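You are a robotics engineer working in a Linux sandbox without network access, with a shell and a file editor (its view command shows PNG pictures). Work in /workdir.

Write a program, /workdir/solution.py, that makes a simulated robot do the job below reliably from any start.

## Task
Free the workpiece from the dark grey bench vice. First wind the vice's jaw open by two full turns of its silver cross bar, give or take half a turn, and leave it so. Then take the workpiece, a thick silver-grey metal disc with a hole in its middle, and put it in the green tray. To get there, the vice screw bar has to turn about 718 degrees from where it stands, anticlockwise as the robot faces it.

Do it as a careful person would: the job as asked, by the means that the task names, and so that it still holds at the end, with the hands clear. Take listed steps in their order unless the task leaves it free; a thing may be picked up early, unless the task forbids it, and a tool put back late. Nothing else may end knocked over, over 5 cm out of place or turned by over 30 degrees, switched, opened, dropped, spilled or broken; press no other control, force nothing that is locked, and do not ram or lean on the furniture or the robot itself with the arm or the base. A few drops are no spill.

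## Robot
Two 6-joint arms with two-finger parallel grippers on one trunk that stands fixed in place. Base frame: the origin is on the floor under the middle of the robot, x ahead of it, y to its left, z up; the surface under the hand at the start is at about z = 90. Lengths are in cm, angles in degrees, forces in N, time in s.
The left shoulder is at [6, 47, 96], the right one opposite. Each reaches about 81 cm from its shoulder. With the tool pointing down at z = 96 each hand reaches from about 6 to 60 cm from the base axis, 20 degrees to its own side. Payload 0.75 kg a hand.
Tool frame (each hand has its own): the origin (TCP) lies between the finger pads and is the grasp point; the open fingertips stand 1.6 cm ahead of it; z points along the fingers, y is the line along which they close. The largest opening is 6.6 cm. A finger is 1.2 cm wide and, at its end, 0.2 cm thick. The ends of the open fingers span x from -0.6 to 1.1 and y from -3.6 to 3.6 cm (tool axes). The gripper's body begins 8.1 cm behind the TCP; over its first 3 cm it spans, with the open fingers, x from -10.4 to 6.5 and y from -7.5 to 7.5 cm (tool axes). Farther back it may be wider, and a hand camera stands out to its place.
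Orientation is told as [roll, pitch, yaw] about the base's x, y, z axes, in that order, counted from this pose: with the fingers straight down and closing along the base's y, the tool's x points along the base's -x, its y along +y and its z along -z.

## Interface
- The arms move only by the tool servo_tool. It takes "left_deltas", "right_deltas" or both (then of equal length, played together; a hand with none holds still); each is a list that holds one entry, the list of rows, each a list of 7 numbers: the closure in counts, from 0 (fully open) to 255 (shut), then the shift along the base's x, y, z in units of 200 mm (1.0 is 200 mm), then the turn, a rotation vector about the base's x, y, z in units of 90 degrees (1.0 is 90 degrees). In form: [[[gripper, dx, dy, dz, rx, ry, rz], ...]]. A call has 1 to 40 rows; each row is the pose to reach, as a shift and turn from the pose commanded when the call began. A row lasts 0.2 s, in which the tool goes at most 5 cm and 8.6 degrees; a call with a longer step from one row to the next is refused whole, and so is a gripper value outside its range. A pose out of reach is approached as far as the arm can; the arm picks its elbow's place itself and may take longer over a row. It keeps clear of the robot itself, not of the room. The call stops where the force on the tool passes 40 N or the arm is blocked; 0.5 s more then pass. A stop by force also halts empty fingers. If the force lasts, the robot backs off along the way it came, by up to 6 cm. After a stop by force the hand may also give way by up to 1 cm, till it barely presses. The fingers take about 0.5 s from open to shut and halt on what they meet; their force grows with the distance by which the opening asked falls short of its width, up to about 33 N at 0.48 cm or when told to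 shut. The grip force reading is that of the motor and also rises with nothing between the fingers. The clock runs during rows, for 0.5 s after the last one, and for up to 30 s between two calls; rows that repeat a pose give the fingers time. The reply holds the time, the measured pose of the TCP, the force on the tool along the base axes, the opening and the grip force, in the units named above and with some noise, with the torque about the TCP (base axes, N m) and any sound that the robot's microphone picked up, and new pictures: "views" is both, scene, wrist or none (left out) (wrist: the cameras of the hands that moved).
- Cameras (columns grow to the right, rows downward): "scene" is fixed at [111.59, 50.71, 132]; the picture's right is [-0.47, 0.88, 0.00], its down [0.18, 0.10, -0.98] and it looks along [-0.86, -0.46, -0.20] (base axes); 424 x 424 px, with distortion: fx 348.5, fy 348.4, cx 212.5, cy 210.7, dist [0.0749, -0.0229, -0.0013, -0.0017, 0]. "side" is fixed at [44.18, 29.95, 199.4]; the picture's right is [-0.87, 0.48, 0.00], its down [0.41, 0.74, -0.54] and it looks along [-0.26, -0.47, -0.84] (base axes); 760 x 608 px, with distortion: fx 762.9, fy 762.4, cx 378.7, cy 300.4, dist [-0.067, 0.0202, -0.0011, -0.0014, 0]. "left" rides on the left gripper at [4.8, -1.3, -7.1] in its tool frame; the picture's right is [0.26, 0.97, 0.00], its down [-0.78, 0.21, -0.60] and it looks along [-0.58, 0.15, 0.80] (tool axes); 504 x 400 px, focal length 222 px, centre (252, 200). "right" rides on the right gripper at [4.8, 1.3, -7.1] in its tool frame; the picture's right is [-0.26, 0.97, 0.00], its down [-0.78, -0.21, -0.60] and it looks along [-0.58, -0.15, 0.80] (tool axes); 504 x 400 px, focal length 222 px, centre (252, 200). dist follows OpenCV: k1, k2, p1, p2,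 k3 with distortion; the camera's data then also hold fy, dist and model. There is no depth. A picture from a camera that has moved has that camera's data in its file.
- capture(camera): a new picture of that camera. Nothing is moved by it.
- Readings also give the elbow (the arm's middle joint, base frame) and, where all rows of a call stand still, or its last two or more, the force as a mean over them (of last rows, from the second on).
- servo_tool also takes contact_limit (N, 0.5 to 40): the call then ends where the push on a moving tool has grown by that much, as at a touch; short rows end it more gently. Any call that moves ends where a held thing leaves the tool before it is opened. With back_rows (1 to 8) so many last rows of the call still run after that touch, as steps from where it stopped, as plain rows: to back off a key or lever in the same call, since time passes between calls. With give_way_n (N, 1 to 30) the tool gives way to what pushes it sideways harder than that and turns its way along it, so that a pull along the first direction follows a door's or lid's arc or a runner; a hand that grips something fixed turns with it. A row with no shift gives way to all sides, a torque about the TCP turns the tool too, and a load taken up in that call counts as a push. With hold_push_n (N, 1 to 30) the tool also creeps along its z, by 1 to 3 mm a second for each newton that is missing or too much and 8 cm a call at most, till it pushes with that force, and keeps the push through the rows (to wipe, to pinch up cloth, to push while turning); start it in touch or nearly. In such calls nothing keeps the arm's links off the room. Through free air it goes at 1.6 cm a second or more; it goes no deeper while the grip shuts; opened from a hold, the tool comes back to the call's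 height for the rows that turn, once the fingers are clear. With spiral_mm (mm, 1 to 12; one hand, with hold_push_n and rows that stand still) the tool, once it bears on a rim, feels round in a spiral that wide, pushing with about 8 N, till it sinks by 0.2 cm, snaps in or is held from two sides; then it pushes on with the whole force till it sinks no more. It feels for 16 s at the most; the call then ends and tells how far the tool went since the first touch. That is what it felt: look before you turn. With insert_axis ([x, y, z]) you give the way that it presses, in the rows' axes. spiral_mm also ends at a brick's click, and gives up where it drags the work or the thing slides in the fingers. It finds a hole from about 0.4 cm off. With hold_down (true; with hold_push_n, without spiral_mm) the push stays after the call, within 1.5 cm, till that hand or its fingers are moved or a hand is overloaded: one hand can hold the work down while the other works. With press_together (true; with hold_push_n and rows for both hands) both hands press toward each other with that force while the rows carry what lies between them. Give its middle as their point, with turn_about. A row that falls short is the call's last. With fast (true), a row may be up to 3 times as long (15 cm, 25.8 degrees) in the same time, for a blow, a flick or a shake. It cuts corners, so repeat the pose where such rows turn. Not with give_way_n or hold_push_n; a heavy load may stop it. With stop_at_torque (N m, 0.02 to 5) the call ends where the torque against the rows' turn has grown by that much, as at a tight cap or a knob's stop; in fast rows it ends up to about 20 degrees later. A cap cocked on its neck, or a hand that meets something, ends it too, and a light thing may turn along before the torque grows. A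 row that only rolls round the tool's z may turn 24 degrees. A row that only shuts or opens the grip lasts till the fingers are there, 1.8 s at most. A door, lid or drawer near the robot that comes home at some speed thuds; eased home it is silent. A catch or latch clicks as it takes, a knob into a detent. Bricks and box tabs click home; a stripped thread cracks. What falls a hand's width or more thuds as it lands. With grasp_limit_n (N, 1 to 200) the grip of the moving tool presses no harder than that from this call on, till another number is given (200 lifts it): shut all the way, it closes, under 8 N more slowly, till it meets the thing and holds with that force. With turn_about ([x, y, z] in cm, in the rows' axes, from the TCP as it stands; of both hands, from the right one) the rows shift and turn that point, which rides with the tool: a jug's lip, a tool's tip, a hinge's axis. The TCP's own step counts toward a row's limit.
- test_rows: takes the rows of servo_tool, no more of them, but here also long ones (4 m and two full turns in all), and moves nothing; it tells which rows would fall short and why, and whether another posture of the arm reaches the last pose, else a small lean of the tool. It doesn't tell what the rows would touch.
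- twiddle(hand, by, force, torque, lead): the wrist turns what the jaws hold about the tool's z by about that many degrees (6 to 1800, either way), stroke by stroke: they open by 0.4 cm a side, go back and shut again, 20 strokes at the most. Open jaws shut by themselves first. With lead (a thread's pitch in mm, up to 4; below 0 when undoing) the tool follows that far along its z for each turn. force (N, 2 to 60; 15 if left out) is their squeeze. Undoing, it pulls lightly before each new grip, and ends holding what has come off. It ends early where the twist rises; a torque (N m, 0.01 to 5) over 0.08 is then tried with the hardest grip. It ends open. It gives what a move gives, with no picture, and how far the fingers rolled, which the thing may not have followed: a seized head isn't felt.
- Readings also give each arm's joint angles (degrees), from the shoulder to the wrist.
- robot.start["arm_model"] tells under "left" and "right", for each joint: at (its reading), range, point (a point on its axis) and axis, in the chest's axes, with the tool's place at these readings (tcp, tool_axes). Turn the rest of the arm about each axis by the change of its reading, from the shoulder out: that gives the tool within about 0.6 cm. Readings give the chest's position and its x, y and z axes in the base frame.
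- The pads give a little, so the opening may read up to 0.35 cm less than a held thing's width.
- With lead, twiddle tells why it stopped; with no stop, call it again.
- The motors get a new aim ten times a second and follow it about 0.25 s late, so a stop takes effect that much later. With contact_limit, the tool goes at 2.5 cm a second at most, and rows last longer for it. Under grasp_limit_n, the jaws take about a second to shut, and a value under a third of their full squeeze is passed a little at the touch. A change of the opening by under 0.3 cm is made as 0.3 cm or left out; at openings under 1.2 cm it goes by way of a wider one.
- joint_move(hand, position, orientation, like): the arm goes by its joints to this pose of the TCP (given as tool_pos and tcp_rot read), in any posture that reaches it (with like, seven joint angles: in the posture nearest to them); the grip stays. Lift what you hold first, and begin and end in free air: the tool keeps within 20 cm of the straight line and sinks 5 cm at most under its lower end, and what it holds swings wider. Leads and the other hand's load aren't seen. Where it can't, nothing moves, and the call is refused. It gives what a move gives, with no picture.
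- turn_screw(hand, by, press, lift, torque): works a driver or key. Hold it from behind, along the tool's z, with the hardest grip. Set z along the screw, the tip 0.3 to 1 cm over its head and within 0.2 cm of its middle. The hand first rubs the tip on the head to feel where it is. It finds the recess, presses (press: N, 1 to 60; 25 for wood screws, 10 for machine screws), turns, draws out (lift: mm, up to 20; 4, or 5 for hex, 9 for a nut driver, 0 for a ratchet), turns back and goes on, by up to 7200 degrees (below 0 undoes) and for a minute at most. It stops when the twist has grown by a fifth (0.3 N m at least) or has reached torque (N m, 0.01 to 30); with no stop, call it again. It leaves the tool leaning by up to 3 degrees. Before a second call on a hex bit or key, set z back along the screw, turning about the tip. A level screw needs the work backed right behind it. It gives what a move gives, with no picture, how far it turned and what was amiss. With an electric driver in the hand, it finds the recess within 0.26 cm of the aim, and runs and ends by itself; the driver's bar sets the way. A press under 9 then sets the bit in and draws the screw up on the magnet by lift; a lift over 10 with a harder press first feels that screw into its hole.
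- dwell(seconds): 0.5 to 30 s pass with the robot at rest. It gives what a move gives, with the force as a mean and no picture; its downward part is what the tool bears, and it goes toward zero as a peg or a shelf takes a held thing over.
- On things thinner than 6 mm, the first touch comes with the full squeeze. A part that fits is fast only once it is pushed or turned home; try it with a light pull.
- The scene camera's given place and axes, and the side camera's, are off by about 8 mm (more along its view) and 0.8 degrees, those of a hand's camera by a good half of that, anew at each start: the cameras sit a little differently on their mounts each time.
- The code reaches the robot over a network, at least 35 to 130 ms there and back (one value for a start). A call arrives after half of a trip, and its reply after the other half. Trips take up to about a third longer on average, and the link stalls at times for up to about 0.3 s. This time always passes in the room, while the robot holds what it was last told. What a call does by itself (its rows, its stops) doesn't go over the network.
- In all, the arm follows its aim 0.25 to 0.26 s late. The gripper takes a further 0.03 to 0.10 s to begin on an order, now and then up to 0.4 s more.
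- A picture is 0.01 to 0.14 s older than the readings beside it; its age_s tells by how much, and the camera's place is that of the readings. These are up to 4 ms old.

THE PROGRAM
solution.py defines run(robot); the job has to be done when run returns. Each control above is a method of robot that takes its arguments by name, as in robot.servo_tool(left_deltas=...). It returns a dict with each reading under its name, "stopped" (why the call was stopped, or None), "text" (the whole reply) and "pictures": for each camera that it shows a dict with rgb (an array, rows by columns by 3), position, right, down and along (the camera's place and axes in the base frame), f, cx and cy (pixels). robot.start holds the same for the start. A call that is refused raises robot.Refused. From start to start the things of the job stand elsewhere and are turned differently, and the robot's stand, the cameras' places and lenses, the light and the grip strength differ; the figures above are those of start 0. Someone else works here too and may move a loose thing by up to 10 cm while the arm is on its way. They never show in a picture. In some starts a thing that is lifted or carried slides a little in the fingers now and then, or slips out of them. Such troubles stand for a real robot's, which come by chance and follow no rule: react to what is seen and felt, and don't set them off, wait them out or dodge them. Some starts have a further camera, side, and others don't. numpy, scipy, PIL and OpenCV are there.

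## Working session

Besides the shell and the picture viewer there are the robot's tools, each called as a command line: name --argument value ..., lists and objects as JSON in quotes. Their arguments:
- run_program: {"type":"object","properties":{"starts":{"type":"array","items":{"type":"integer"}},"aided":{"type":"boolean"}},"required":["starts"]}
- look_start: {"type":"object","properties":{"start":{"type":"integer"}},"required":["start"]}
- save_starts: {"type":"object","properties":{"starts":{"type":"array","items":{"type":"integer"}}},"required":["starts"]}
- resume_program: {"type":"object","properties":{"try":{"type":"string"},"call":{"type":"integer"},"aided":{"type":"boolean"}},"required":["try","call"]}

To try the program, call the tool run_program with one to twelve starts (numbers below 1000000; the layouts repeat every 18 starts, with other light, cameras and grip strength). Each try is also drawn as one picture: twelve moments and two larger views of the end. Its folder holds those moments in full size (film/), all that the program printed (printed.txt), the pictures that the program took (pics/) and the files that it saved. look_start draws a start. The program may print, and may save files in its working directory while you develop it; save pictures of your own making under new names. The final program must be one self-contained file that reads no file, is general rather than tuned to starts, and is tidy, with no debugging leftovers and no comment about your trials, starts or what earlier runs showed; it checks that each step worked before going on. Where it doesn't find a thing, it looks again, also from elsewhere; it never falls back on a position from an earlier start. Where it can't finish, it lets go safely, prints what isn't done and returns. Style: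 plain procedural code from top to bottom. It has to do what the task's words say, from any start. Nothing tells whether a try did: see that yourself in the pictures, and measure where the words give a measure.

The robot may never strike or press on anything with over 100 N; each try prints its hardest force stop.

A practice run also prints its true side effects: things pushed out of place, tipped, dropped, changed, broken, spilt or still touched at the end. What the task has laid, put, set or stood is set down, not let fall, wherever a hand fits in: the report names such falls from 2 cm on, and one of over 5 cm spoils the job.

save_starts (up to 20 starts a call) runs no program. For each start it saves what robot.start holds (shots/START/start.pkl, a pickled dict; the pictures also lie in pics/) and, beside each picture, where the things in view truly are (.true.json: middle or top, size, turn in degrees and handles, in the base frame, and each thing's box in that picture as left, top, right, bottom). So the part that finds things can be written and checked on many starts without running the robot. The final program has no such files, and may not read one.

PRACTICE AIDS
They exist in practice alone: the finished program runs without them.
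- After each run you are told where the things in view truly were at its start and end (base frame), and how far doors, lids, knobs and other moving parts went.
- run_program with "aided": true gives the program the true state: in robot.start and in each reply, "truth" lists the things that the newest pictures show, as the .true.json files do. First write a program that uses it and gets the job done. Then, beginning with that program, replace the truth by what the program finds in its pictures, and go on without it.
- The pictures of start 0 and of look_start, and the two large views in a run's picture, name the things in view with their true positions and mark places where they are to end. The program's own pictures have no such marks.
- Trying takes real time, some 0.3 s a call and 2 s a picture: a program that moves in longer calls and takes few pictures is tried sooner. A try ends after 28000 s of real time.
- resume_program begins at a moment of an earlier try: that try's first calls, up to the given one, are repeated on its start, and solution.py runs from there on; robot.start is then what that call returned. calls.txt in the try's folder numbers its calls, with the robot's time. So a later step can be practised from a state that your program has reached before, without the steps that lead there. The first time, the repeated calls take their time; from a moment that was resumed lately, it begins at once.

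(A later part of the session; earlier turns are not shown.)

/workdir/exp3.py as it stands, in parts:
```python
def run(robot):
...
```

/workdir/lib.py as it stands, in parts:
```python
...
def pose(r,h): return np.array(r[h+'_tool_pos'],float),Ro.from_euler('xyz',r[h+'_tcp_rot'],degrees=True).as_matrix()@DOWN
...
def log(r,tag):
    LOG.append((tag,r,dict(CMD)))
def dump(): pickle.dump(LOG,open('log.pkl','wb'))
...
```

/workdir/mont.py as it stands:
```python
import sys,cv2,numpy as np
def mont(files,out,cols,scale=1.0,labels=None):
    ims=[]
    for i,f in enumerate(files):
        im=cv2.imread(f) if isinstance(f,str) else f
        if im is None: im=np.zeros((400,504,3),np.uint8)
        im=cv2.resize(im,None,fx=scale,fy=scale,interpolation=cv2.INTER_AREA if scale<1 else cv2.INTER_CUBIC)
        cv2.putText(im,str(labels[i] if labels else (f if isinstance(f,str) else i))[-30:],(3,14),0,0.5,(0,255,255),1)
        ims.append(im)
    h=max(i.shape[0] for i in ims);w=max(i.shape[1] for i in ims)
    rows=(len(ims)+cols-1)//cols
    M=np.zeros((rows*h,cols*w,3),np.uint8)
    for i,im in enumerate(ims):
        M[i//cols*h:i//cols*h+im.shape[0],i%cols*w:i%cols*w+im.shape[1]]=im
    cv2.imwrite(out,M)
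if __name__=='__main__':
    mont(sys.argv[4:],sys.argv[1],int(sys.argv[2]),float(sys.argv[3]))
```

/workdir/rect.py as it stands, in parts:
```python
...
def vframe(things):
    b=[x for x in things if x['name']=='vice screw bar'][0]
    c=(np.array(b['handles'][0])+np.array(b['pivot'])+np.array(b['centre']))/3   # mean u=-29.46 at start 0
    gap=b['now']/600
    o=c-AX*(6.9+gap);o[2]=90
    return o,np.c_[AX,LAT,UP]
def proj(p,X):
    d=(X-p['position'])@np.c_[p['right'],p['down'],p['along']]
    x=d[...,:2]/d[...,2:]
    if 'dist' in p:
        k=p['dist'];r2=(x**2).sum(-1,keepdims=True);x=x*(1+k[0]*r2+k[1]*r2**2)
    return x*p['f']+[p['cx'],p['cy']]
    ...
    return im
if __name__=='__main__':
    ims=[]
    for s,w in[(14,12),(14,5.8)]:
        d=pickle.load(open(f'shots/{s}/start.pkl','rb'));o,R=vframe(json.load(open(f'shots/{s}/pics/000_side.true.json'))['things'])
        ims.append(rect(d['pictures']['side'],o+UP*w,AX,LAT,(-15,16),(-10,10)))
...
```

View /workdir/v/a.png

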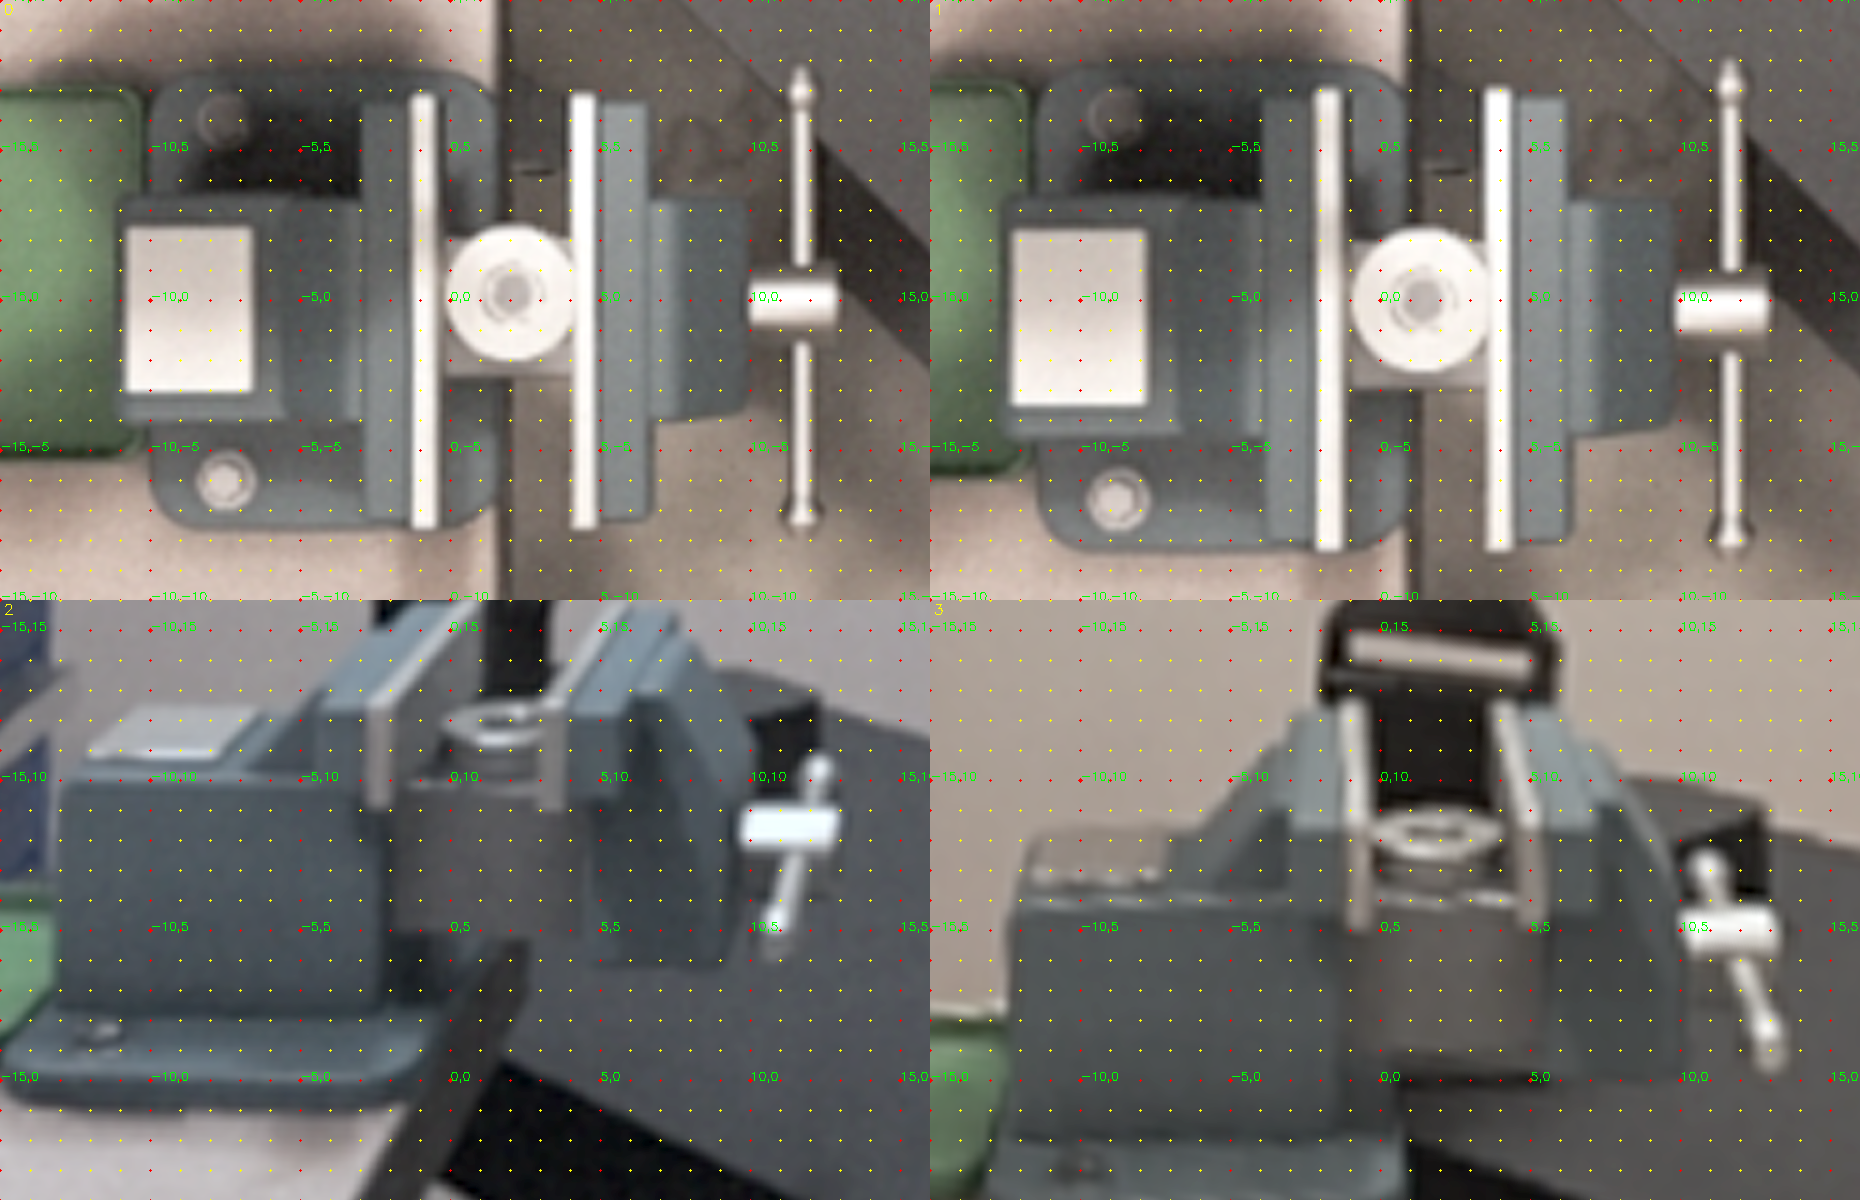

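```bash
cd /workdir; cat > vis.py <<'E'
import cv2
import numpy as np
from scipy.spatial import ConvexHull
from scipy.spatial.transform import Rotation
def rot(v): return Rotation.from_rotvec(v).as_matrix()
def solid(points,part='fixed',crease=25):
    points=np.asarray(points,float);hull=ConvexHull(points)
    planes,face=np.unique(hull.equations.round(5),axis=0,return_inverse=True);face=face.ravel()
    edges=[]
    for i,(tri,near) in enumerate(zip(hull.simplices,hull.neighbors)):
        for k in range(3):
            if near[k]>i and face[i]!=face[near[k]]:
                edges.append((tri[k-1],tri[k-2],face[i],face[near[k]]))
    e=np.array(edges)
    sharp=(planes[e[:,2],:3]*planes[e[:,3],:3]).sum(1)<np.cos(np.radians(crease))
    return dict(planes=planes,a=points[e[:,0]],b=points[e[:,1]],faces=e[:,2:],sharp=sharp,part=part)
def prism(profile,half): return [(u,s*half,w) for u,w in profile for s in(-1,1)]
def box(u0,u1,half,w0,w1): return prism([(u,w) for u in(u0,u1) for w in(w0,w1)],half)
def lathe(axis,centre,profile,n=24):
    a=np.arange(n)*2*np.pi/n
    return np.vstack([np.roll(np.c_[np.full(n,h),r*np.cos(a),r*np.sin(a)],axis,1) for h,r in profile])+centre
def slab(u0,u1,half,radius,w0,w1):
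    return np.vstack([lathe(2,(u,v,0),[(w0,radius),(w1,radius)],16) for u in(u0+radius,u1-radius) for v in(radius-half,half-radius)])
D0=dict(pt=.8,ph=7.25,pw0=8.2,pw1=11.5,ju=2.5,jh=7.,jw0=8.4,jw1=11.3,bu0=-12,bu1=-1.2,bh=3.9,bw=8.8,au0=-11,au1=-6.7,ah=2.75,aw=9.1,
 ru0=-5.7,ru1=-3.,rw=11.1,rh=3.6,su0=-11.5,su1=.8,sh=8.3,sw=1.2,sr=2.,lh=2.4,lw0=3.6,lw1=8.6,mu=6.,mu1=3.3,mw0=2.6,mw1=11.1,mw2=7.5,mh=3.6,mh2=3.4,mu0=1.,mw3=3.,
 hr=1.5,hu=9.2,cu=7.56,cr=.5,cl=7.3,kr=.9,kl=.9,dv=.5,dw0=8.7,dw1=9.9,dr=2.3,du=-2.25,axw=5.8)
def build(D):
    g=type('D',(),D)
    S=[solid(box(-g.pt,0,g.ph,g.pw0,g.pw1)),solid(box(-g.ju,-g.pt,g.jh,g.jw0,g.jw1)),solid(box(g.bu0,g.bu1,g.bh,g.sw,g.bw)),
       solid(box(g.au0,g.au1,g.ah,g.bw,g.aw)),solid(prism([(g.ru0,g.bw),(g.ru1,g.rw),(-g.ju,g.rw),(-g.ju,g.bw)],g.rh)),solid(slab(g.su0,g.su1,g.sh,g.sr,0,g.sw)),
       solid(box(0,g.pt,g.ph,g.pw0,g.pw1),'jaw'),solid(box(g.pt,g.ju,g.jh,g.jw0,g.jw1),'jaw'),solid(box(-9,g.mu0,g.lh,g.lw0,g.lw1),'jaw'),
       solid(prism([(g.mu0,g.mw0),(g.mu0,g.mw1-.2),(g.mu1,g.mw1)],g.mh)+prism([(g.mu,g.mw3),(g.mu,g.mw2)],g.mh2),'jaw'),
       solid(lathe(0,(0,0,g.axw),[(g.mu,g.hr),(g.hu,g.hr)]),'jaw'),
       solid(lathe(1,(g.cu,0,g.axw),[(-g.cl,g.cr),(g.cl,g.cr)]),'bar')]
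    for s in(-1,1): S.append(solid(lathe(1,(g.cu,s*g.cl,g.axw),[(-g.kl,.45),(0,g.kr),(g.kl,.45)],16),'bar',80))
    S.append(solid(lathe(2,(g.du,g.dv,0),[(g.dw0,g.dr),(g.dw1,g.dr)],32),'jaw'))
    return S
AXW=5.8
def placed(part,st):
    """Rotation and origin of a part in the world."""
    R,o=st['R'],st['o']
    if part!='fixed': o=o+R[:,0]*st['gap']
    if part=='bar':
        Q=rot([st['bar'],0,0]);o=o+R@((np.eye(3)-Q)@[0,0,AXW]);R=R@Q
    return R,o
def camera(pic):
    u,_,vt=np.linalg.svd(np.c_[pic['right'],pic['down'],pic['along']])
    return dict(R=u@vt,o=np.array(pic['position'],float),f=pic['f'],c=np.array([pic['cx'],pic['cy']])-.5,k=pic.get('dist',(0,0))[:2],shape=pic['rgb'].shape[:2])
def project(cam,X):
    d=(X-cam['o'])@cam['R'];x=d[...,:2]/np.maximum(d[...,2:],.5)
    r2=np.minimum((x*x).sum(-1,keepdims=True),1)
    return x*(1+cam['k'][0]*r2+cam['k'][1]*r2*r2)*cam['f']+cam['c']
def outline(solids,st,cam,step=4):
    """Visible edge points: place, direction, solid index."""
    P=[];T=[];I=[];W=[]
    for i,s in enumerate(solids):
        R,o=placed(s['part'],st);n=s['planes'][:,:3]@R.T;pl=np.c_[n,s['planes'][:,3]-n@o];W.append(pl)
        front=(pl[:,:3]@cam['o']+pl[:,3]>0)[s['faces']]
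        keep=(front[:,0]!=front[:,1])|(front[:,0]&s['sharp'])
        a,b=s['a'][keep]@R.T+o,s['b'][keep]@R.T+o
        if not len(a): continue
        length=np.minimum(np.linalg.norm(project(cam,a)-project(cam,b),axis=1),500)/step
        end=np.cumsum(length);at=np.arange(.5,end[-1]);k=np.searchsorted(end,at)
        f=(1-(end[k]-at)/length[k])[:,None]
        P.append(a[k]+f*(b-a)[k]);T.append((b-a)[k]/np.linalg.norm((b-a)[k],axis=1,keepdims=True));I.append(np.full(len(k),i))
    P,T,I=np.vstack(P),np.vstack(T),np.hstack(I)
    ray=P-cam['o'];seen=ray@cam['R'][:,2]>1
    for i,pl in enumerate(W):
        h=pl[:,:3]@cam['o']+pl[:,3]+.01;dn=ray@pl[:,:3].T;dn[np.abs(dn)<1e-9]=1e-9;t=-h/dn
        enter=np.where(dn<0,t,0).max(1);leave=np.where(dn>0,t,1).min(1)
        seen&=(enter>=leave)|(I==i)
    return P[seen],T[seen],I[seen]
def gradients(rgb,sigma=1.):
    im=cv2.GaussianBlur(rgb.astype(np.float32),(0,0),sigma);im=np.log(im+25)
    grey=im.mean(2,keepdims=True);im=grey+(im-grey)*2.
    return cv2.Sobel(im,-1,1,0)/8,cv2.Sobel(im,-1,0,1)/8
def sample(im,uv):
    uv=uv.astype(np.float32);return cv2.remap(im,uv[...,0],uv[...,1],cv2.INTER_LINEAR)
def normals(cam,P,T):
    uv=project(cam,P);t=project(cam,P+T*.05)-uv;t/=np.linalg.norm(t,axis=1,keepdims=True)+1e-9
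    return uv,np.c_[-t[:,1],t[:,0]]
def edge_peaks(grad,free,uv,n,reach):
    """Offsets along each normal and strength (0..1) of the edges there."""
    t=np.arange(-reach-1,reach+1.5);along=np.c_[n[:,1],-n[:,0]]
    across=0;wrong=0
    for s in(-1.5,0,1.5):
        q=(uv+along*s)[:,None]+t[:,None]*n[:,None]
        gx,gy=sample(grad[0],q),sample(grad[1],q)
        across=across+gx*n[:,:1,None]+gy*n[:,1:,None];wrong=wrong+gx*along[:,:1,None]+gy*along[:,1:,None]
    g=np.sqrt((across**2).mean(2))/3;w=np.sqrt((wrong**2).mean(2))/3
    l,m,r=g[:,:-2],g[:,1:-1],g[:,2:]
    peak=(m>l)&(m>=r)&(sample(free,uv[:,None]+t[1:-1,None]*n[:,None])>.99)
    off=t[1:-1]+np.clip((l-r)/(2*np.minimum(l-2*m+r,-1e-9)),-.5,.5)
    return off,peak*m**2/(m**2+.02**2+9*w[:,1:-1]**2)
def nudged(st,d,pivot):
    Q=rot(d[:3]);return dict(st,R=Q@st['R'],o=pivot+Q@(st['o']-pivot)+d[3:6],gap=st['gap']+d[6],bar=st['bar']+d[7])
def jacobian(solids,st,cam,P,I,n,pivot):
    part=np.array([s['part'] for s in solids])[I];ax=st['R'][:,0];E=np.eye(3)
    moves=[np.cross(e,P-pivot) for e in E]+[P*0+e for e in E]+[(part!='fixed')[:,None]*ax,(part=='bar')[:,None]*np.cross(ax,P-st['o']-st['R'][:,2]*AXW)]
    uv=project(cam,P)
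    return np.stack([((project(cam,P+m*1e-3)-uv)*n).sum(1)*1e3 for m in moves],1)
def offset(st,st0,pivot):
    Q=st['R']@st0['R'].T
    return np.r_[Rotation.from_matrix(Q).as_rotvec(),st['o']-pivot-Q@(st0['o']-pivot),st['gap']-st0['gap'],st['bar']-st0['bar']]
def refine(solids,st,prior,spread,pivot,cam,grad,free,widths=(4,2.5,1.5,1,1),full=False):
    for width in widths:
        P,T,I=outline(solids,st,cam);uv,n=normals(cam,P,T);ok=sample(free,uv[:,None])[:,0]>.99
        if ok.sum()<15: return st,0,0
        P,T,I,uv,n=P[ok],T[ok],I[ok],uv[ok],n[ok]
        off,strength=edge_peaks(grad,free,uv,n,int(3*width)+1)
        J=jacobian(solids,st,cam,P,I,n,pivot);d=np.zeros(8);e=offset(st,prior,pivot)
        for _ in range(4):
            w=strength*np.exp(-.5*((off-(J@d)[:,None])/width)**2);tot=w.sum(1)
            target=(w*off).sum(1)/(tot+1e-9);wt=tot/(tot+.25)/(8*width**2)
            H=(J.T*wt)@J+np.diag(spread**-2.)
            d=np.linalg.solve(H,(J.T*wt)@target-e/spread**2)
        st=nudged(st,d,pivot)
    hit=(strength*np.exp(-.5*((off-(J@d)[:,None])/1.3)**2)).max(1)
    if full: return st,hit,dict(P=P,I=I,uv=uv,n=n,J=J,res=target-J@d,wt=tot/(tot+.25),H=H)
    return st,hit.mean(),len(hit)
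def edge_maps(grad,free,blur):
    """For 12 directions: how near each pixel is to an edge of that direction, less the local clutter."""
    maps=[]
    for a in np.arange(12)*np.pi/12:
        c,s=np.cos(a),np.sin(a)
        g=((grad[0]*c+grad[1]*s)**2).mean(2);w=((grad[1]*c-grad[0]*s)**2).mean(2)
        m=(g/(g+.025**2+12*w)*free).astype(np.float32)
        m=cv2.GaussianBlur(cv2.dilate(cv2.GaussianBlur(m,(0,0),1),np.ones((blur,blur))),(0,0),blur/3)
        maps.append((m-.7*cv2.GaussianBlur(m,(0,0),3*blur+4))*free)
    return np.pad(np.array(maps,np.float32),((0,0),(1,1),(1,1)))
def votes(maps,uv,direction):
    k=np.round(direction/np.pi*12).astype(int)%12
    x=np.clip(uv[...,0]+1.5,0,maps.shape[2]-1).astype(int);y=np.clip(uv[...,1]+1.5,0,maps.shape[1]-1).astype(int)
    return maps[k,y,x].sum(-1)
def shifts(solids,st,cam,maps,reach,count):
    """States that put the outline best on the picture's edges, by turning about the camera and changing the range."""
    P,T,_=outline(solids,st,cam,7);mid=P.mean(0);view=(mid-cam['o']);dist=np.linalg.norm(view);view/=dist
    e1=np.cross(view,cam['R'][:,1]);e1/=np.linalg.norm(e1);e2=np.cross(view,e1)
    g=np.arange(-reach,reach+1e-6,3/cam['f']);grid=np.array([a*e1+b*e2 for a in g for b in g if a*a+b*b<=reach**2])
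    Q=rot(grid);found=[]
    for roll in np.radians([-6,-3,0,3,6]):
        for scale in(-.1,-.05,0,.05,.1):
            d=np.r_[view*roll,view*scale*dist,0,0];q=rot(d[:3]);X=(P-cam['o'])@q.T+d[3:6]
            _,n=normals(cam,X+cam['o'],T@q.T)
            v=votes(maps,project(cam,X@Q.transpose(0,2,1)+cam['o']),np.arctan2(n[:,1],n[:,0])[None])*(1+scale)
            for k in np.argsort(-v)[:6]: found.append((v[k],grid[k],d))
    found.sort(key=lambda x:-x[0]);out=[];used=[]
    for v,w,d in found:
        key=np.r_[w*cam['f']/5,d[:3]/.09,d[3:6]/dist/.09]
        if all(np.linalg.norm(key-u)>1 for u in used):
            used.append(key);out.append(nudged(nudged(st,d,cam['o']),np.r_[w,0,0,0,0,0],cam['o']))
            if len(out)==count: break
    return out
E
cat > tools.py <<'E'
import pickle,glob,json,cv2,numpy as np
from vis import *
from mont import mont
from rect import vframe
from lib import pose,rotvec
np.set_printoptions(precision=2,suppress=True,linewidth=200)
def fmask(pic,h):
    m=np.ones(pic['rgb'].shape[:2],np.float32)
    if h in('left','right'):
        for poly in([(345,130),(318,138),(318,185),(440,400),(504,400),(504,140)],[(200,170),(175,170),(0,265),(0,400),(170,400),(202,205)]):
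            p=np.array(poly)
            if h=='left': p[:,0]=504-p[:,0]
            cv2.fillPoly(m,[p],0)
    m[:3]=m[-3:]=m[:,:3]=m[:,-3:]=0
    return m
def draw(pic,S,st,scale=2,cam=None,gamma=.7):
    cam=cam or camera(pic);im=cv2.resize((255*(pic['rgb'][...,::-1]/255.)**gamma).astype(np.uint8),None,fx=scale,fy=scale,interpolation=cv2.INTER_CUBIC)
    P,T,I=outline(S,st,cam,3)
    for (x,y) in (project(cam,P)+.5)*scale:
        if 0<=x<im.shape[1]-1 and 0<=y<im.shape[0]-1: im[int(y):int(y)+1+(scale>1.5),int(x):int(x)+1+(scale>1.5)]=(0,0,255)
    return im
def truth_state(things):
    o,R=vframe(things);b=[x for x in things if x['name']=='vice screw bar'][0]
    return dict(R=R,o=o,gap=b['now']/600,bar=np.radians(b['now']-2700))
def shots(run):
    L=pickle.load(open(run+'/log.pkl','rb'));out=[]
    st0=None
    for e in L:
        tag,r=e[:2]
        if st0 is None and 'truth' in r: st0=truth_state(r['truth'])
        for h in('left','right'):
            if h in r.get('pictures',{}) and tag!='start' and any(x['name']=='vice screw bar' for x in r.get('truth',[])):
                st=truth_state(r['truth']);st['o']=st0['o']
                out.append((tag,h,r,r['pictures'][h],st))
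    return out
E
cat > t1.py <<'E'
from tools import *
import time
S=build(D0);ims=[];res=[]
for run in['runs/005_start0','runs/005_start4']:
  for k,(tag,h,r,pic,st0) in enumerate(shots(run)):
    if k>22: break
    t0=time.time();cam=camera(pic);grad=gradients(pic['rgb']);free=fmask(pic,h);tcp=pose(r,h)[0]
    spread=np.r_[np.radians([4,4,4]),1,1,1,.01,.01]
    c=[refine(S,s,st0,spread,tcp,cam,grad,free) for s in shifts(S,st0,cam,edge_maps(grad,free,3),.2,4)]
    st,sc,n=max(c,key=lambda x:x[1]*x[2]);e=offset(st,st0,tcp)
    print(run[-1],k,tag,h,np.degrees(e[:3]).round(1),e[3:6],round(sc,2),n,[round(x[1],2) for x in c],round(time.time()-t0,1))
    res.append((h,r,pic,st0,st,sc))
pickle.dump(res,open('fits.pkl','wb'))
mont([draw(res[i][2],S,res[i][4]) for i in(2,5,7,10)],'v/a.png',2)
E
python3 t1.py
```

```text
0 0 survey right [-0.4  0.9 -1.4] [0.66 0.36 0.82] 0.58 438 [np.float64(0.58), np.float64(0.58), np.float64(0.57), np.float64(0.58)] 0.7
0 1 survey right [-0.6 -0.2 -1.5] [0.78 0.43 0.37] 0.55 503 [np.float64(0.55), np.float64(0.55), np.float64(0.55), np.float64(0.55)] 0.7
0 2 v right [ 0.8 -0.6 -0.9] [ 0.64 -0.64  0.38] 0.54 551 [np.float64(0.54), np.float64(0.54), np.float64(0.54), np.float64(0.54)] 0.7
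0 3 v right [ 0.6  0.2 -1. ] [ 0.78 -0.44  0.47] 0.55 732 [np.float64(0.55), np.float64(0.52), np.float64(0.53), np.float64(0.53)] 1.0
0 4 v right [ 0.3 -2.5 -0.2] [ 0.34 -0.53  0.44] 0.5 950 [np.float64(0.5), np.float64(0.5), np.float64(0.5), np.float64(0.42)] 1.5
0 5 v right [-0.1  1.4 -1. ] [0.73 0.29 0.76] 0.57 528 [np.float64(0.57), np.float64(0.57), np.float64(0.57), np.float64(0.57)] 0.8
0 6 v right [-0.8  0.8 -1. ] [0.36 0.38 0.86] 0.55 569 [np.float64(0.54), np.float64(0.55), np.float64(0.43), np.float64(0.55)] 1.0
0 7 v right [-0.3  0.5 -0.6] [0.05 0.25 0.46] 0.55 601 [np.float64(0.55), np.float64(0.55), np.float64(0.55), np.float64(0.55)] 0.9
0 8 v right [-3.6 -3.8 -0.9] [-0.25  0.28  0.7 ] 0.67 192 [np.float64(0.67), np.float64(0.66), np.float64(0.67), np.float64(0.62)] 3.5
0 9 look left [2.3 0.7 0.5] [ 0.08 -0.02  0.18] 0.49 429 [np.float64(0.43), np.float64(0.49), np.float64(0.49), np.float64(0.49)] 0.6
0 10 look left [5.1 2.7 0.3] [-0.33  0.24  1.28] 0.52 505 [np.float64(0.48), np.float64(0.52), np.float64(0.47), np.float64(0.5)] 0.7
0 11 look left [-2.4 -4.1  1.1] [-0.77  1.43 -1.22] 0.5 360 [np.float64(0.42), np.float64(0.42), np.float64(0.5), np.float64(0.41)] 0.6
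0 12 look left [-1.6 -2.6  2.3] [-0.19  0.77 -0.43] 0.5 452 [np.float64(0.5), np.float64(0.5), np.float64(0.33), np.float64(0.5)] 0.6
0 13 look left [-1.2 -1.9  2.2] [ 0.11  0.79 -0.19] 0.48 520 [np.float64(0.48), np.float64(0.47), np.float64(0.47), np.float64(0.47)] 0.7
0 14 look left [-1.5 -1.7  2.4] [ 0.17  0.72 -0.15] 0.48 592 [np.float64(0.48), np.float64(0.48), np.float64(0.48), np.float64(0.38)] 0.8
0 15 front left [-1.7 -1.5  2.7] [ 0.09  0.75 -0.18] 0.49 595 [np.float64(0.5), np.float64(0.49), np.float64(0.43), np.float64(0.5)] 0.8
0 16 in left [-1.  -2.3  2.1] [ 0.32  0.91 -0.1 ] 0.51 622 [np.float64(0.48), np.float64(0.51), np.float64(0.35), np.float64(0.3)] 0.9
0 17 turn left [-1.5 -1.7  2.3] [ 0.16  0.66 -0.11] 0.53 563 [np.float64(0.53), np.float64(0.41), np.float64(0.39), np.float64(0.35)] 0.8
0 18 turn left [-2.1 -0.8  2.8] [ 0.03  0.61 -0.09] 0.37 631 [np.float64(0.32), np.float64(0.37), np.float64(0.35), np.float64(0.35)] 0.9
0 19 turn left [-0.4 -0.8  2.8] [-0.07  0.57 -0.02] 0.4 539 [np.float64(0.4), np.float64(0.34), np.float64(0.38), np.float64(0.34)] 1.0
0 20 turn left [-1.1 -2.2  2.1] [ 0.45 -0.13  0.76] 0.41 488 [np.float64(0.36), np.float64(0.41), np.float64(0.31), np.float64(0.33)] 0.9
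0 21 out left [-0.2 -1.1  3. ] [-0.03  0.45 -0.  ] 0.46 430 [np.float64(0.46), np.float64(0.46), np.float64(0.41), np.float64(0.4)] 0.8
0 22 front left [-0.8 -2.2  1.2] [ 0.22  0.84 -0.11] 0.45 590 [np.float64(0.39), np.float64(0.45), np.float64(0.32), np.float64(0.37)] 0.9
4 0 survey right [1.7 1.7 3.8] [0.31 0.45 0.94] 0.62 386 [np.float64(0.62), np.float64(0.62), np.float64(0.62), np.float64(0.62)] 0.6
4 1 survey right [1.4 1.4 3.3] [0.69 0.94 0.11] 0.58 389 [np.float64(0.57), np.float64(0.57), np.float64(0.58), np.float64(0.57)] 0.6
4 2 v right [ 1.3 -0.9  3.8] [0.04 0.4  0.09] 0.56 569 [np.float64(0.56), np.float64(0.56), np.float64(0.56), np.float64(0.56)] 0.8
4 3 v right [2.5 1.2 3.4] [0.54 0.18 0.27] 0.56 735 [np.float64(0.56), np.float64(0.55), np.float64(0.55), np.float64(0.56)] 1.0
4 4 v right [1.5 0.3 2.7] [0.22 0.25 0.37] 0.44 918 [np.float64(0.44), np.float64(0.42), np.float64(0.37), np.float64(0.35)] 1.6
4 5 v right [0.9 1.7 3.6] [0.32 0.91 0.48] 0.62 542 [np.float64(0.62), np.float64(0.62), np.float64(0.62), np.float64(0.62)] 0.9
4 6 v right [ 3.1 -0.9  3.8] [-0.5   0.11  0.07] 0.54 595 [np.float64(0.54), np.float64(0.55), np.float64(0.53), np.float64(0.52)] 1.1
4 7 v right [1.4 0.4 4. ] [-0.16  0.49  0.26] 0.61 572 [np.float64(0.61), np.float64(0.61), np.float64(0.61), np.float64(0.61)] 0.9
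4 8 v right [-2.3 -4.8  3.6] [-0.49  0.8   0.15] 0.63 206 [np.float64(0.64), np.float64(0.63), np.float64(0.63), np.float64(0.63)] 3.2
4 9 look left [2.6 2.1 1.1] [0.66 0.28 0.79] 0.47 420 [np.float64(0.43), np.float64(0.47), np.float64(0.43), np.float64(0.47)] 0.6
4 10 look left [3.  2.3 1.8] [-0.55  0.76  0.46] 0.5 506 [np.float64(0.5), np.float64(0.43), np.float64(0.42), np.float64(0.5)] 0.7
4 11 look left [-3.  -3.8  2.4] [-0.16  1.49 -0.14] 0.49 337 [np.float64(0.49), np.float64(0.49), np.float64(0.49), np.float64(0.39)] 0.6
4 12 look left [-4.9 -3.3  2.6] [-0.61  1.13  0.9 ] 0.43 353 [np.float64(0.42), np.float64(0.43), np.float64(0.45), np.float64(0.45)] 0.6
4 13 look left [-4.2 -2.7  1.4] [-0.47  0.76  0.89] 0.48 497 [np.float64(0.49), np.float64(0.48), np.float64(0.49), np.float64(0.48)] 0.7
4 14 look left [-4.3 -3.   0.9] [-0.32  0.8   0.94] 0.49 562 [np.float64(0.45), np.float64(0.46), np.float64(0.45), np.float64(0.49)] 0.8
4 15 front left [-4.3 -3.1  0.9] [-0.37  0.87  0.93] 0.49 565 [np.float64(0.43), np.float64(0.48), np.float64(0.43), np.float64(0.49)] 0.8
4 16 in left [-4.2 -3.   1.4] [-0.39  0.75  0.95] 0.48 593 [np.float64(0.46), np.float64(0.47), np.float64(0.45), np.float64(0.48)] 0.8
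4 17 turn left [-3.9 -2.1  2.8] [-0.11  0.56  1.57] 0.42 428 [np.float64(0.4), np.float64(0.4), np.float64(0.4), np.float64(0.42)] 0.8
4 18 turn left [-4.9 -2.1  3.4] [0.25 0.87 1.34] 0.46 449 [np.float64(0.41), np.float64(0.46), np.float64(0.44), np.float64(0.37)] 0.8
4 19 turn left [-5.5 -4.1  5.7] [0.77 0.66 0.94] 0.46 537 [np.float64(0.44), np.float64(0.44), np.float64(0.36), np.float64(0.46)] 0.9
4 20 turn left [-5.2 -5.4  4.2] [0.08 1.   0.36] 0.49 393 [np.float64(0.35), np.float64(0.49), np.float64(0.29), np.float64(0.29)] 0.9
4 21 out left [-6.1 -4.3  3.8] [0.09 1.26 0.44] 0.5 430 [np.float64(0.39), np.float64(0.5), np.float64(0.4), np.float64(0.45)] 0.9
4 22 front left [-7.1 -5.1 -0.5] [-0.21  0.87  0.29] 0.51 485 [np.float64(0.37), np.float64(0.37), np.float64(0.47), np.float64(0.51)] 0.9
```

View /workdir/v/a.png

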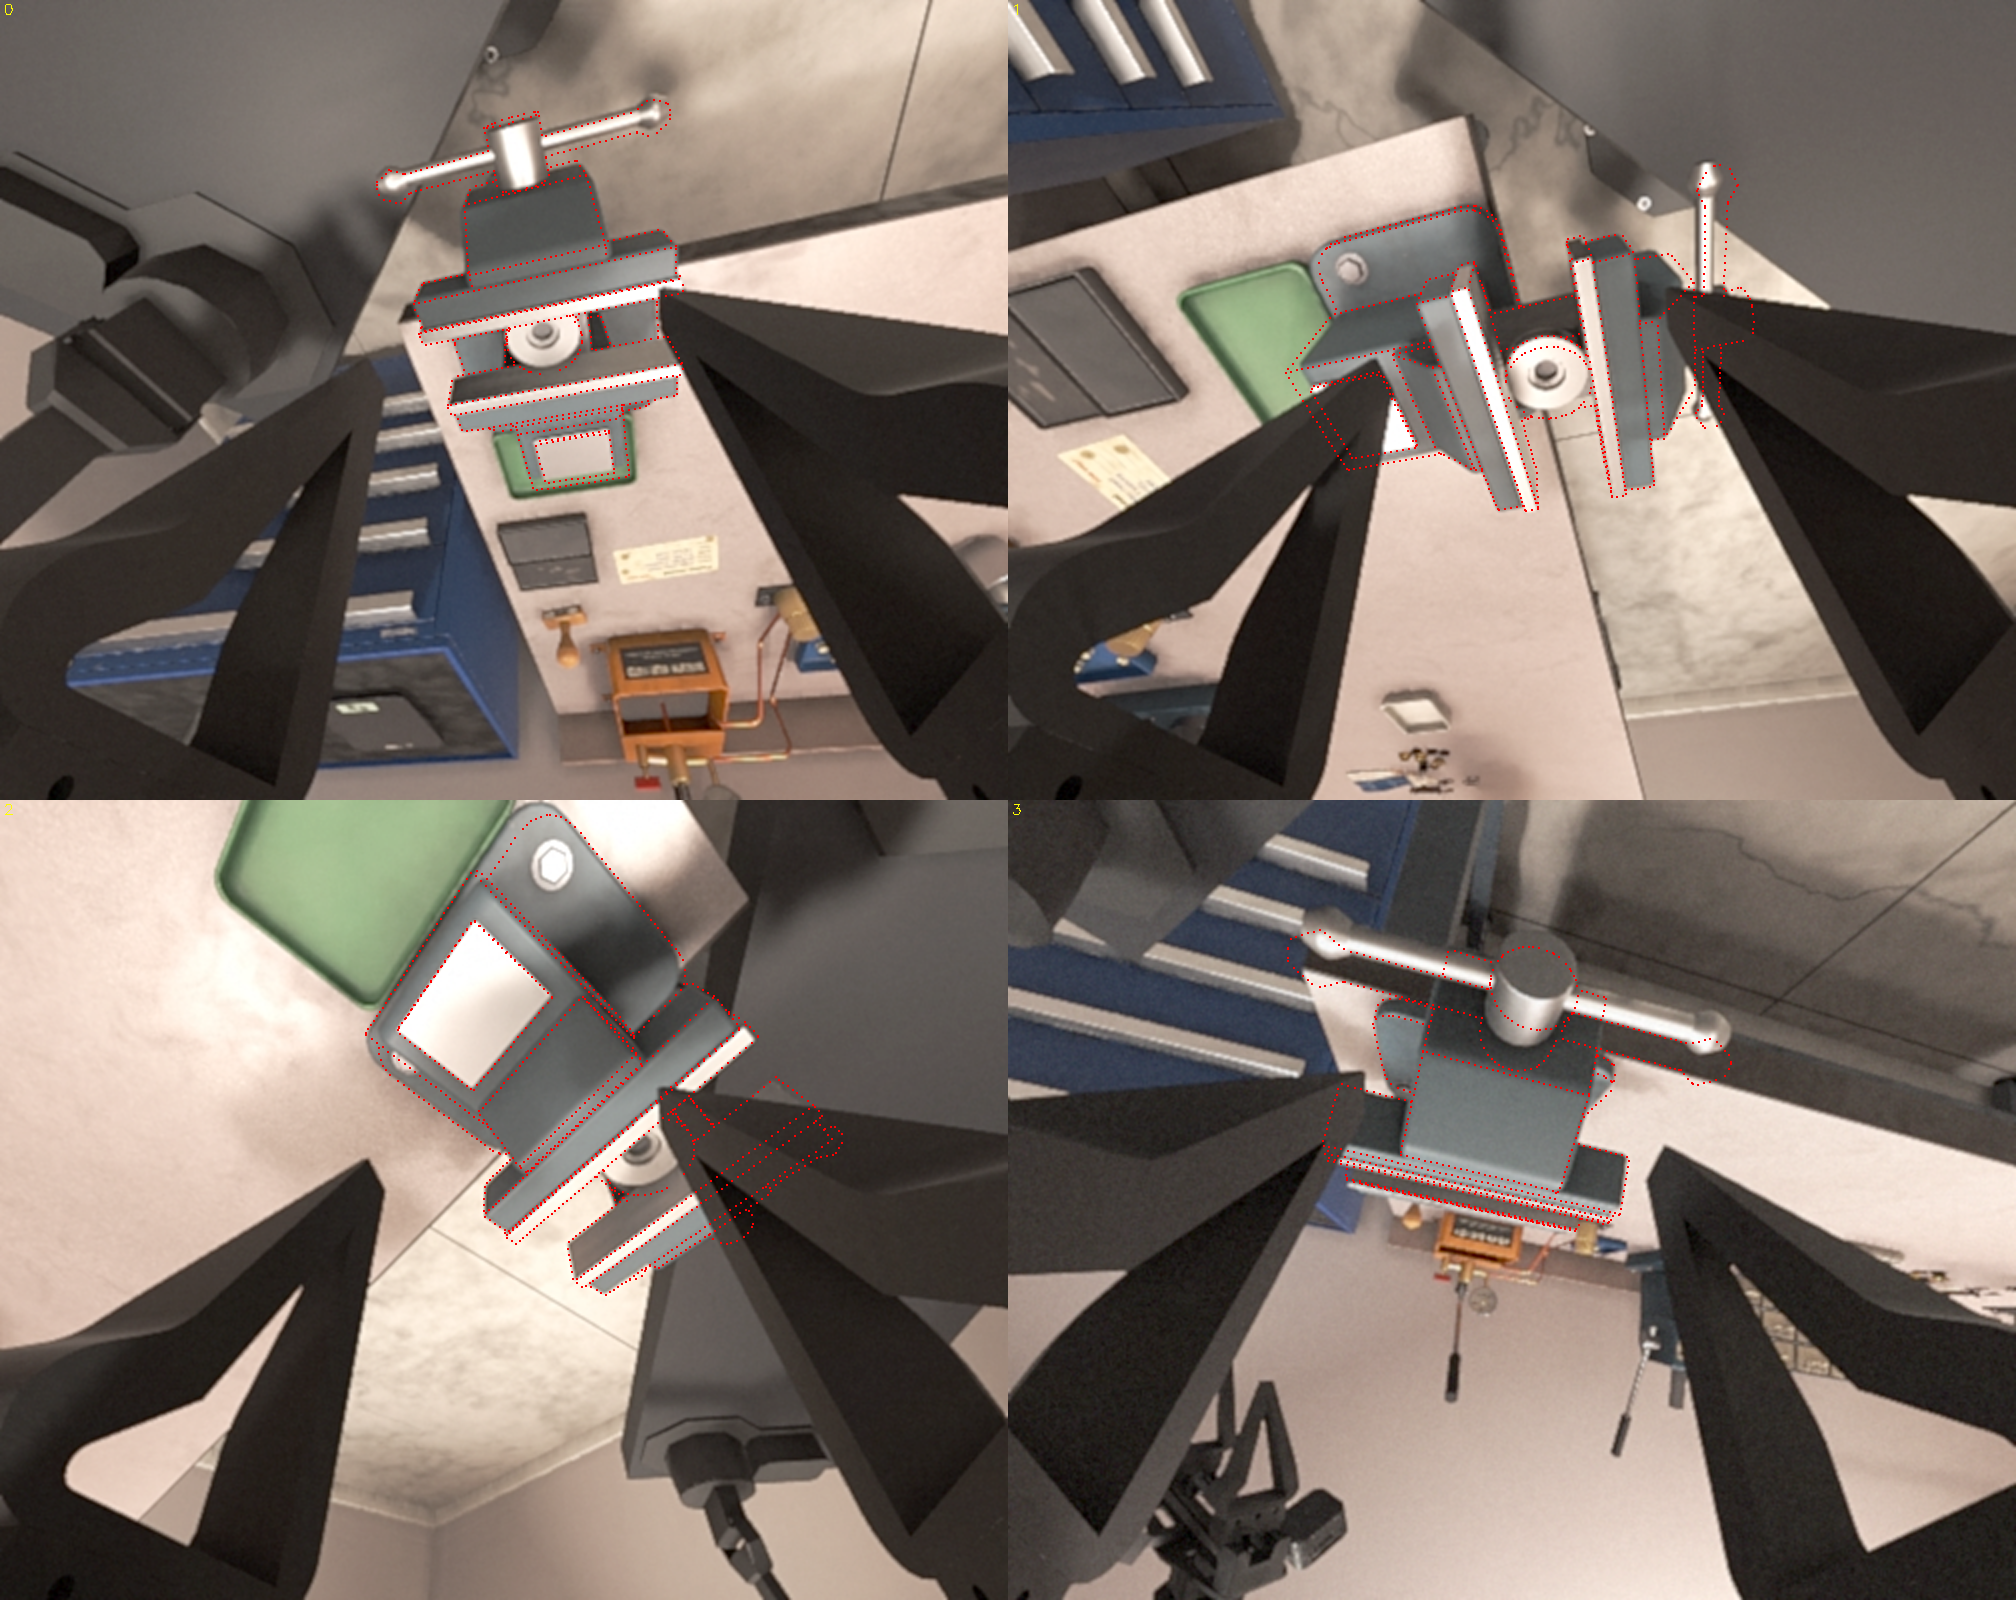

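```bash
cd /workdir; cat > ba.py <<'E'
from tools import *
import vis,sys
def points_of(D):
    rec=[];orig=vis.solid
    vis.solid=lambda p,*a,**k: rec.append(np.asarray(p,float))
    try: vis.build(D)
    finally: vis.solid=orig
    return rec
def bary(S,pts,st,P,I):
    out=[]
    for i in np.unique(I):
        R,o=placed(S[i]['part'],st);m=np.where(I==i)[0];X=(P[m]-o)@R;a,b=S[i]['a'],S[i]['b'];ab=b-a
        f=np.clip(((X[:,None]-a)*ab).sum(2)/(ab*ab).sum(1),0,1);d=np.linalg.norm(a+f[...,None]*ab-X[:,None],axis=2);k=d.argmin(1)
        ia=np.linalg.norm(a[k][:,None]-pts[i],axis=2).argmin(1);ib=np.linalg.norm(b[k][:,None]-pts[i],axis=2).argmin(1)
        out.append((i,m,ia,ib,f[np.arange(len(k)),k][:,None],R))
    return out
def adjust(D,views,fixed,schedule,sig=.5):
    keys=[k for k in D if k not in fixed]
    for width in schedule:
        S=build(D);pts=points_of(D);dp=[[ (q-p)/.01 for p,q in zip(pts,points_of(dict(D,**{k:D[k]+.01})))] for k in keys]
        A=np.eye(len(keys))/sig**2;b=np.zeros(len(keys));scs=[]
        for v in views:
            v['st'],hit,x=refine(S,v['st'],v['st0'],v['spread'],v['pivot'],v['cam'],v['grad'],v['free'],(width,width),True);scs.append(hit.mean());v['sc']=hit.mean()
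            K=np.zeros((len(hit),len(keys)))
            for i,m,ia,ib,f,R in bary(S,pts,v['st'],x['P'],x['I']):
                for j in range(len(keys)):
                    mv=dp[j][i][ia]*(1-f)+dp[j][i][ib]*f
                    if mv.any(): K[m,j]=((project(v['cam'],x['P'][m]+mv@R.T*1e-3)-x['uv'][m])*x['n'][m]).sum(1)*1e3
            w=x['wt']/(8*width**2);J=x['J'];KJ=(K.T*w)@J
            A+=(K.T*w)@K-KJ@np.linalg.solve(x['H'],KJ.T);b+=(K.T*w)@x['res']
        d=np.clip(np.linalg.solve(A,b)*1.5,-.3,.3);D=dict(D,**{k:D[k]+d[j] for j,k in enumerate(keys)})
        print(width,np.mean(scs).round(3),np.abs(d).max().round(2),flush=True)
    return D
def view(h,r,pic,st0,S,search=True):
    cam=camera(pic);grad=gradients(pic['rgb']);free=fmask(pic,h)
    if h in('left','right'): pivot=pose(r,h)[0];spread=np.r_[np.radians([4,4,4]),1,1,1,.01,.01]
    else: pivot=cam['o'];spread=np.r_[np.radians([.8,.8,.8]),.8,.8,.8,.01,.01]
    c=[refine(S,s,st0,spread,pivot,cam,grad,free) for s in shifts(S,st0,cam,edge_maps(grad,free,3),.2 if h in('left','right') else .05,4)]
    st,sc,n=max(c,key=lambda x:x[1]*x[2])
    return dict(h=h,pic=pic,cam=cam,grad=grad,free=free,pivot=pivot,spread=spread,st0=st0,st=st,sc=sc)
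if __name__=='__main__':
    D=dict(D0,pw1=12.2,jw1=11.9,rw=11.7,mw1=11.7,pw0=8.6,jw0=8.9,dv=.5)
    S=build(D);views=[]
    for run,n in[('runs/003_start0',14),('runs/005_start0',16),('runs/005_start4',16)]:
        for tag,h,r,pic,st0 in shots(run)[:n]:
            if h=='right': views.append(view(h,r,pic,st0,S))
    for s in range(18):
        d=pickle.load(open(f'shots/{s}/start.pkl','rb'));st0=truth_state(json.load(open(f'shots/{s}/pics/000_side.true.json'))['things'])
        views.append(view('side',d,d['pictures']['side'],st0,S))
        if s%2: views.append(view('scene',d,d['pictures']['scene'],st0,S))
    D=adjust(D,views,['axw','dw1','dr','du','cu'],[3,3,2.5,2.5,2,2,2,1.5,1.5,1.5,1,1,1,1])
    print({k:round(float(v),2) for k,v in D.items()});pickle.dump(D,open('D.pkl','wb'))
    S=build(D)
    mont([draw(views[i]['pic'],S,views[i]['st']) for i in(5,9,12,14)],'v/a.png',2)
E
time python3 ba.py
```

```text
3 0.548 0.3
3 0.592 0.3
2.5 0.602 0.3
2.5 0.61 0.13
2 0.616 0.1
2 0.623 0.05
2 0.625 0.03
1.5 0.632 0.07
1.5 0.633 0.05
1.5 0.634 0.02
1 0.638 0.07
1 0.639 0.02
1 0.639 0.03
1 0.64 0.03
{'pt': 0.74, 'ph': 7.09, 'pw0': 9.28, 'pw1': 12.43, 'ju': 2.49, 'jh': 6.86, 'jw0': 9.43, 'jw1': 12.26, 'bu0': -11.53, 'bu1': -1.13, 'bh': 3.88, 'bw': 9.05, 'au0': -10.92, 'au1': -6.66, 'ah': 2.78, 'aw': 9.5, 'ru0': -5.73, 'ru1': -2.99, 'rw': 12.2, 'rh': 3.7, 'su0': -12.03, 'su1': 0.73, 'sh': 8.47, 'sw': 1.19, 'sr': 1.9, 'lh': 2.36, 'lw0': 3.59, 'lw1': 8.55, 'mu': 5.59, 'mu1': 3.45, 'mw0': 3.15, 'mw1': 11.89, 'mw2': 8.35, 'mh': 3.7, 'mh2': 3.64, 'mu0': 1.02, 'mw3': 2.94, 'hr': 0.77, 'hu': 8.83, 'cu': 7.56, 'cr': 0.27, 'cl': 7.76, 'kr': 0.34, 'kl': 0.56, 'dv': 0.52, 'dw0': 9.85, 'dw1': 9.9, 'dr': 2.3, 'du': -2.25, 'axw': 5.8}
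real	1m2.558s
user	1m19.449s
sys	0m1.894s
```

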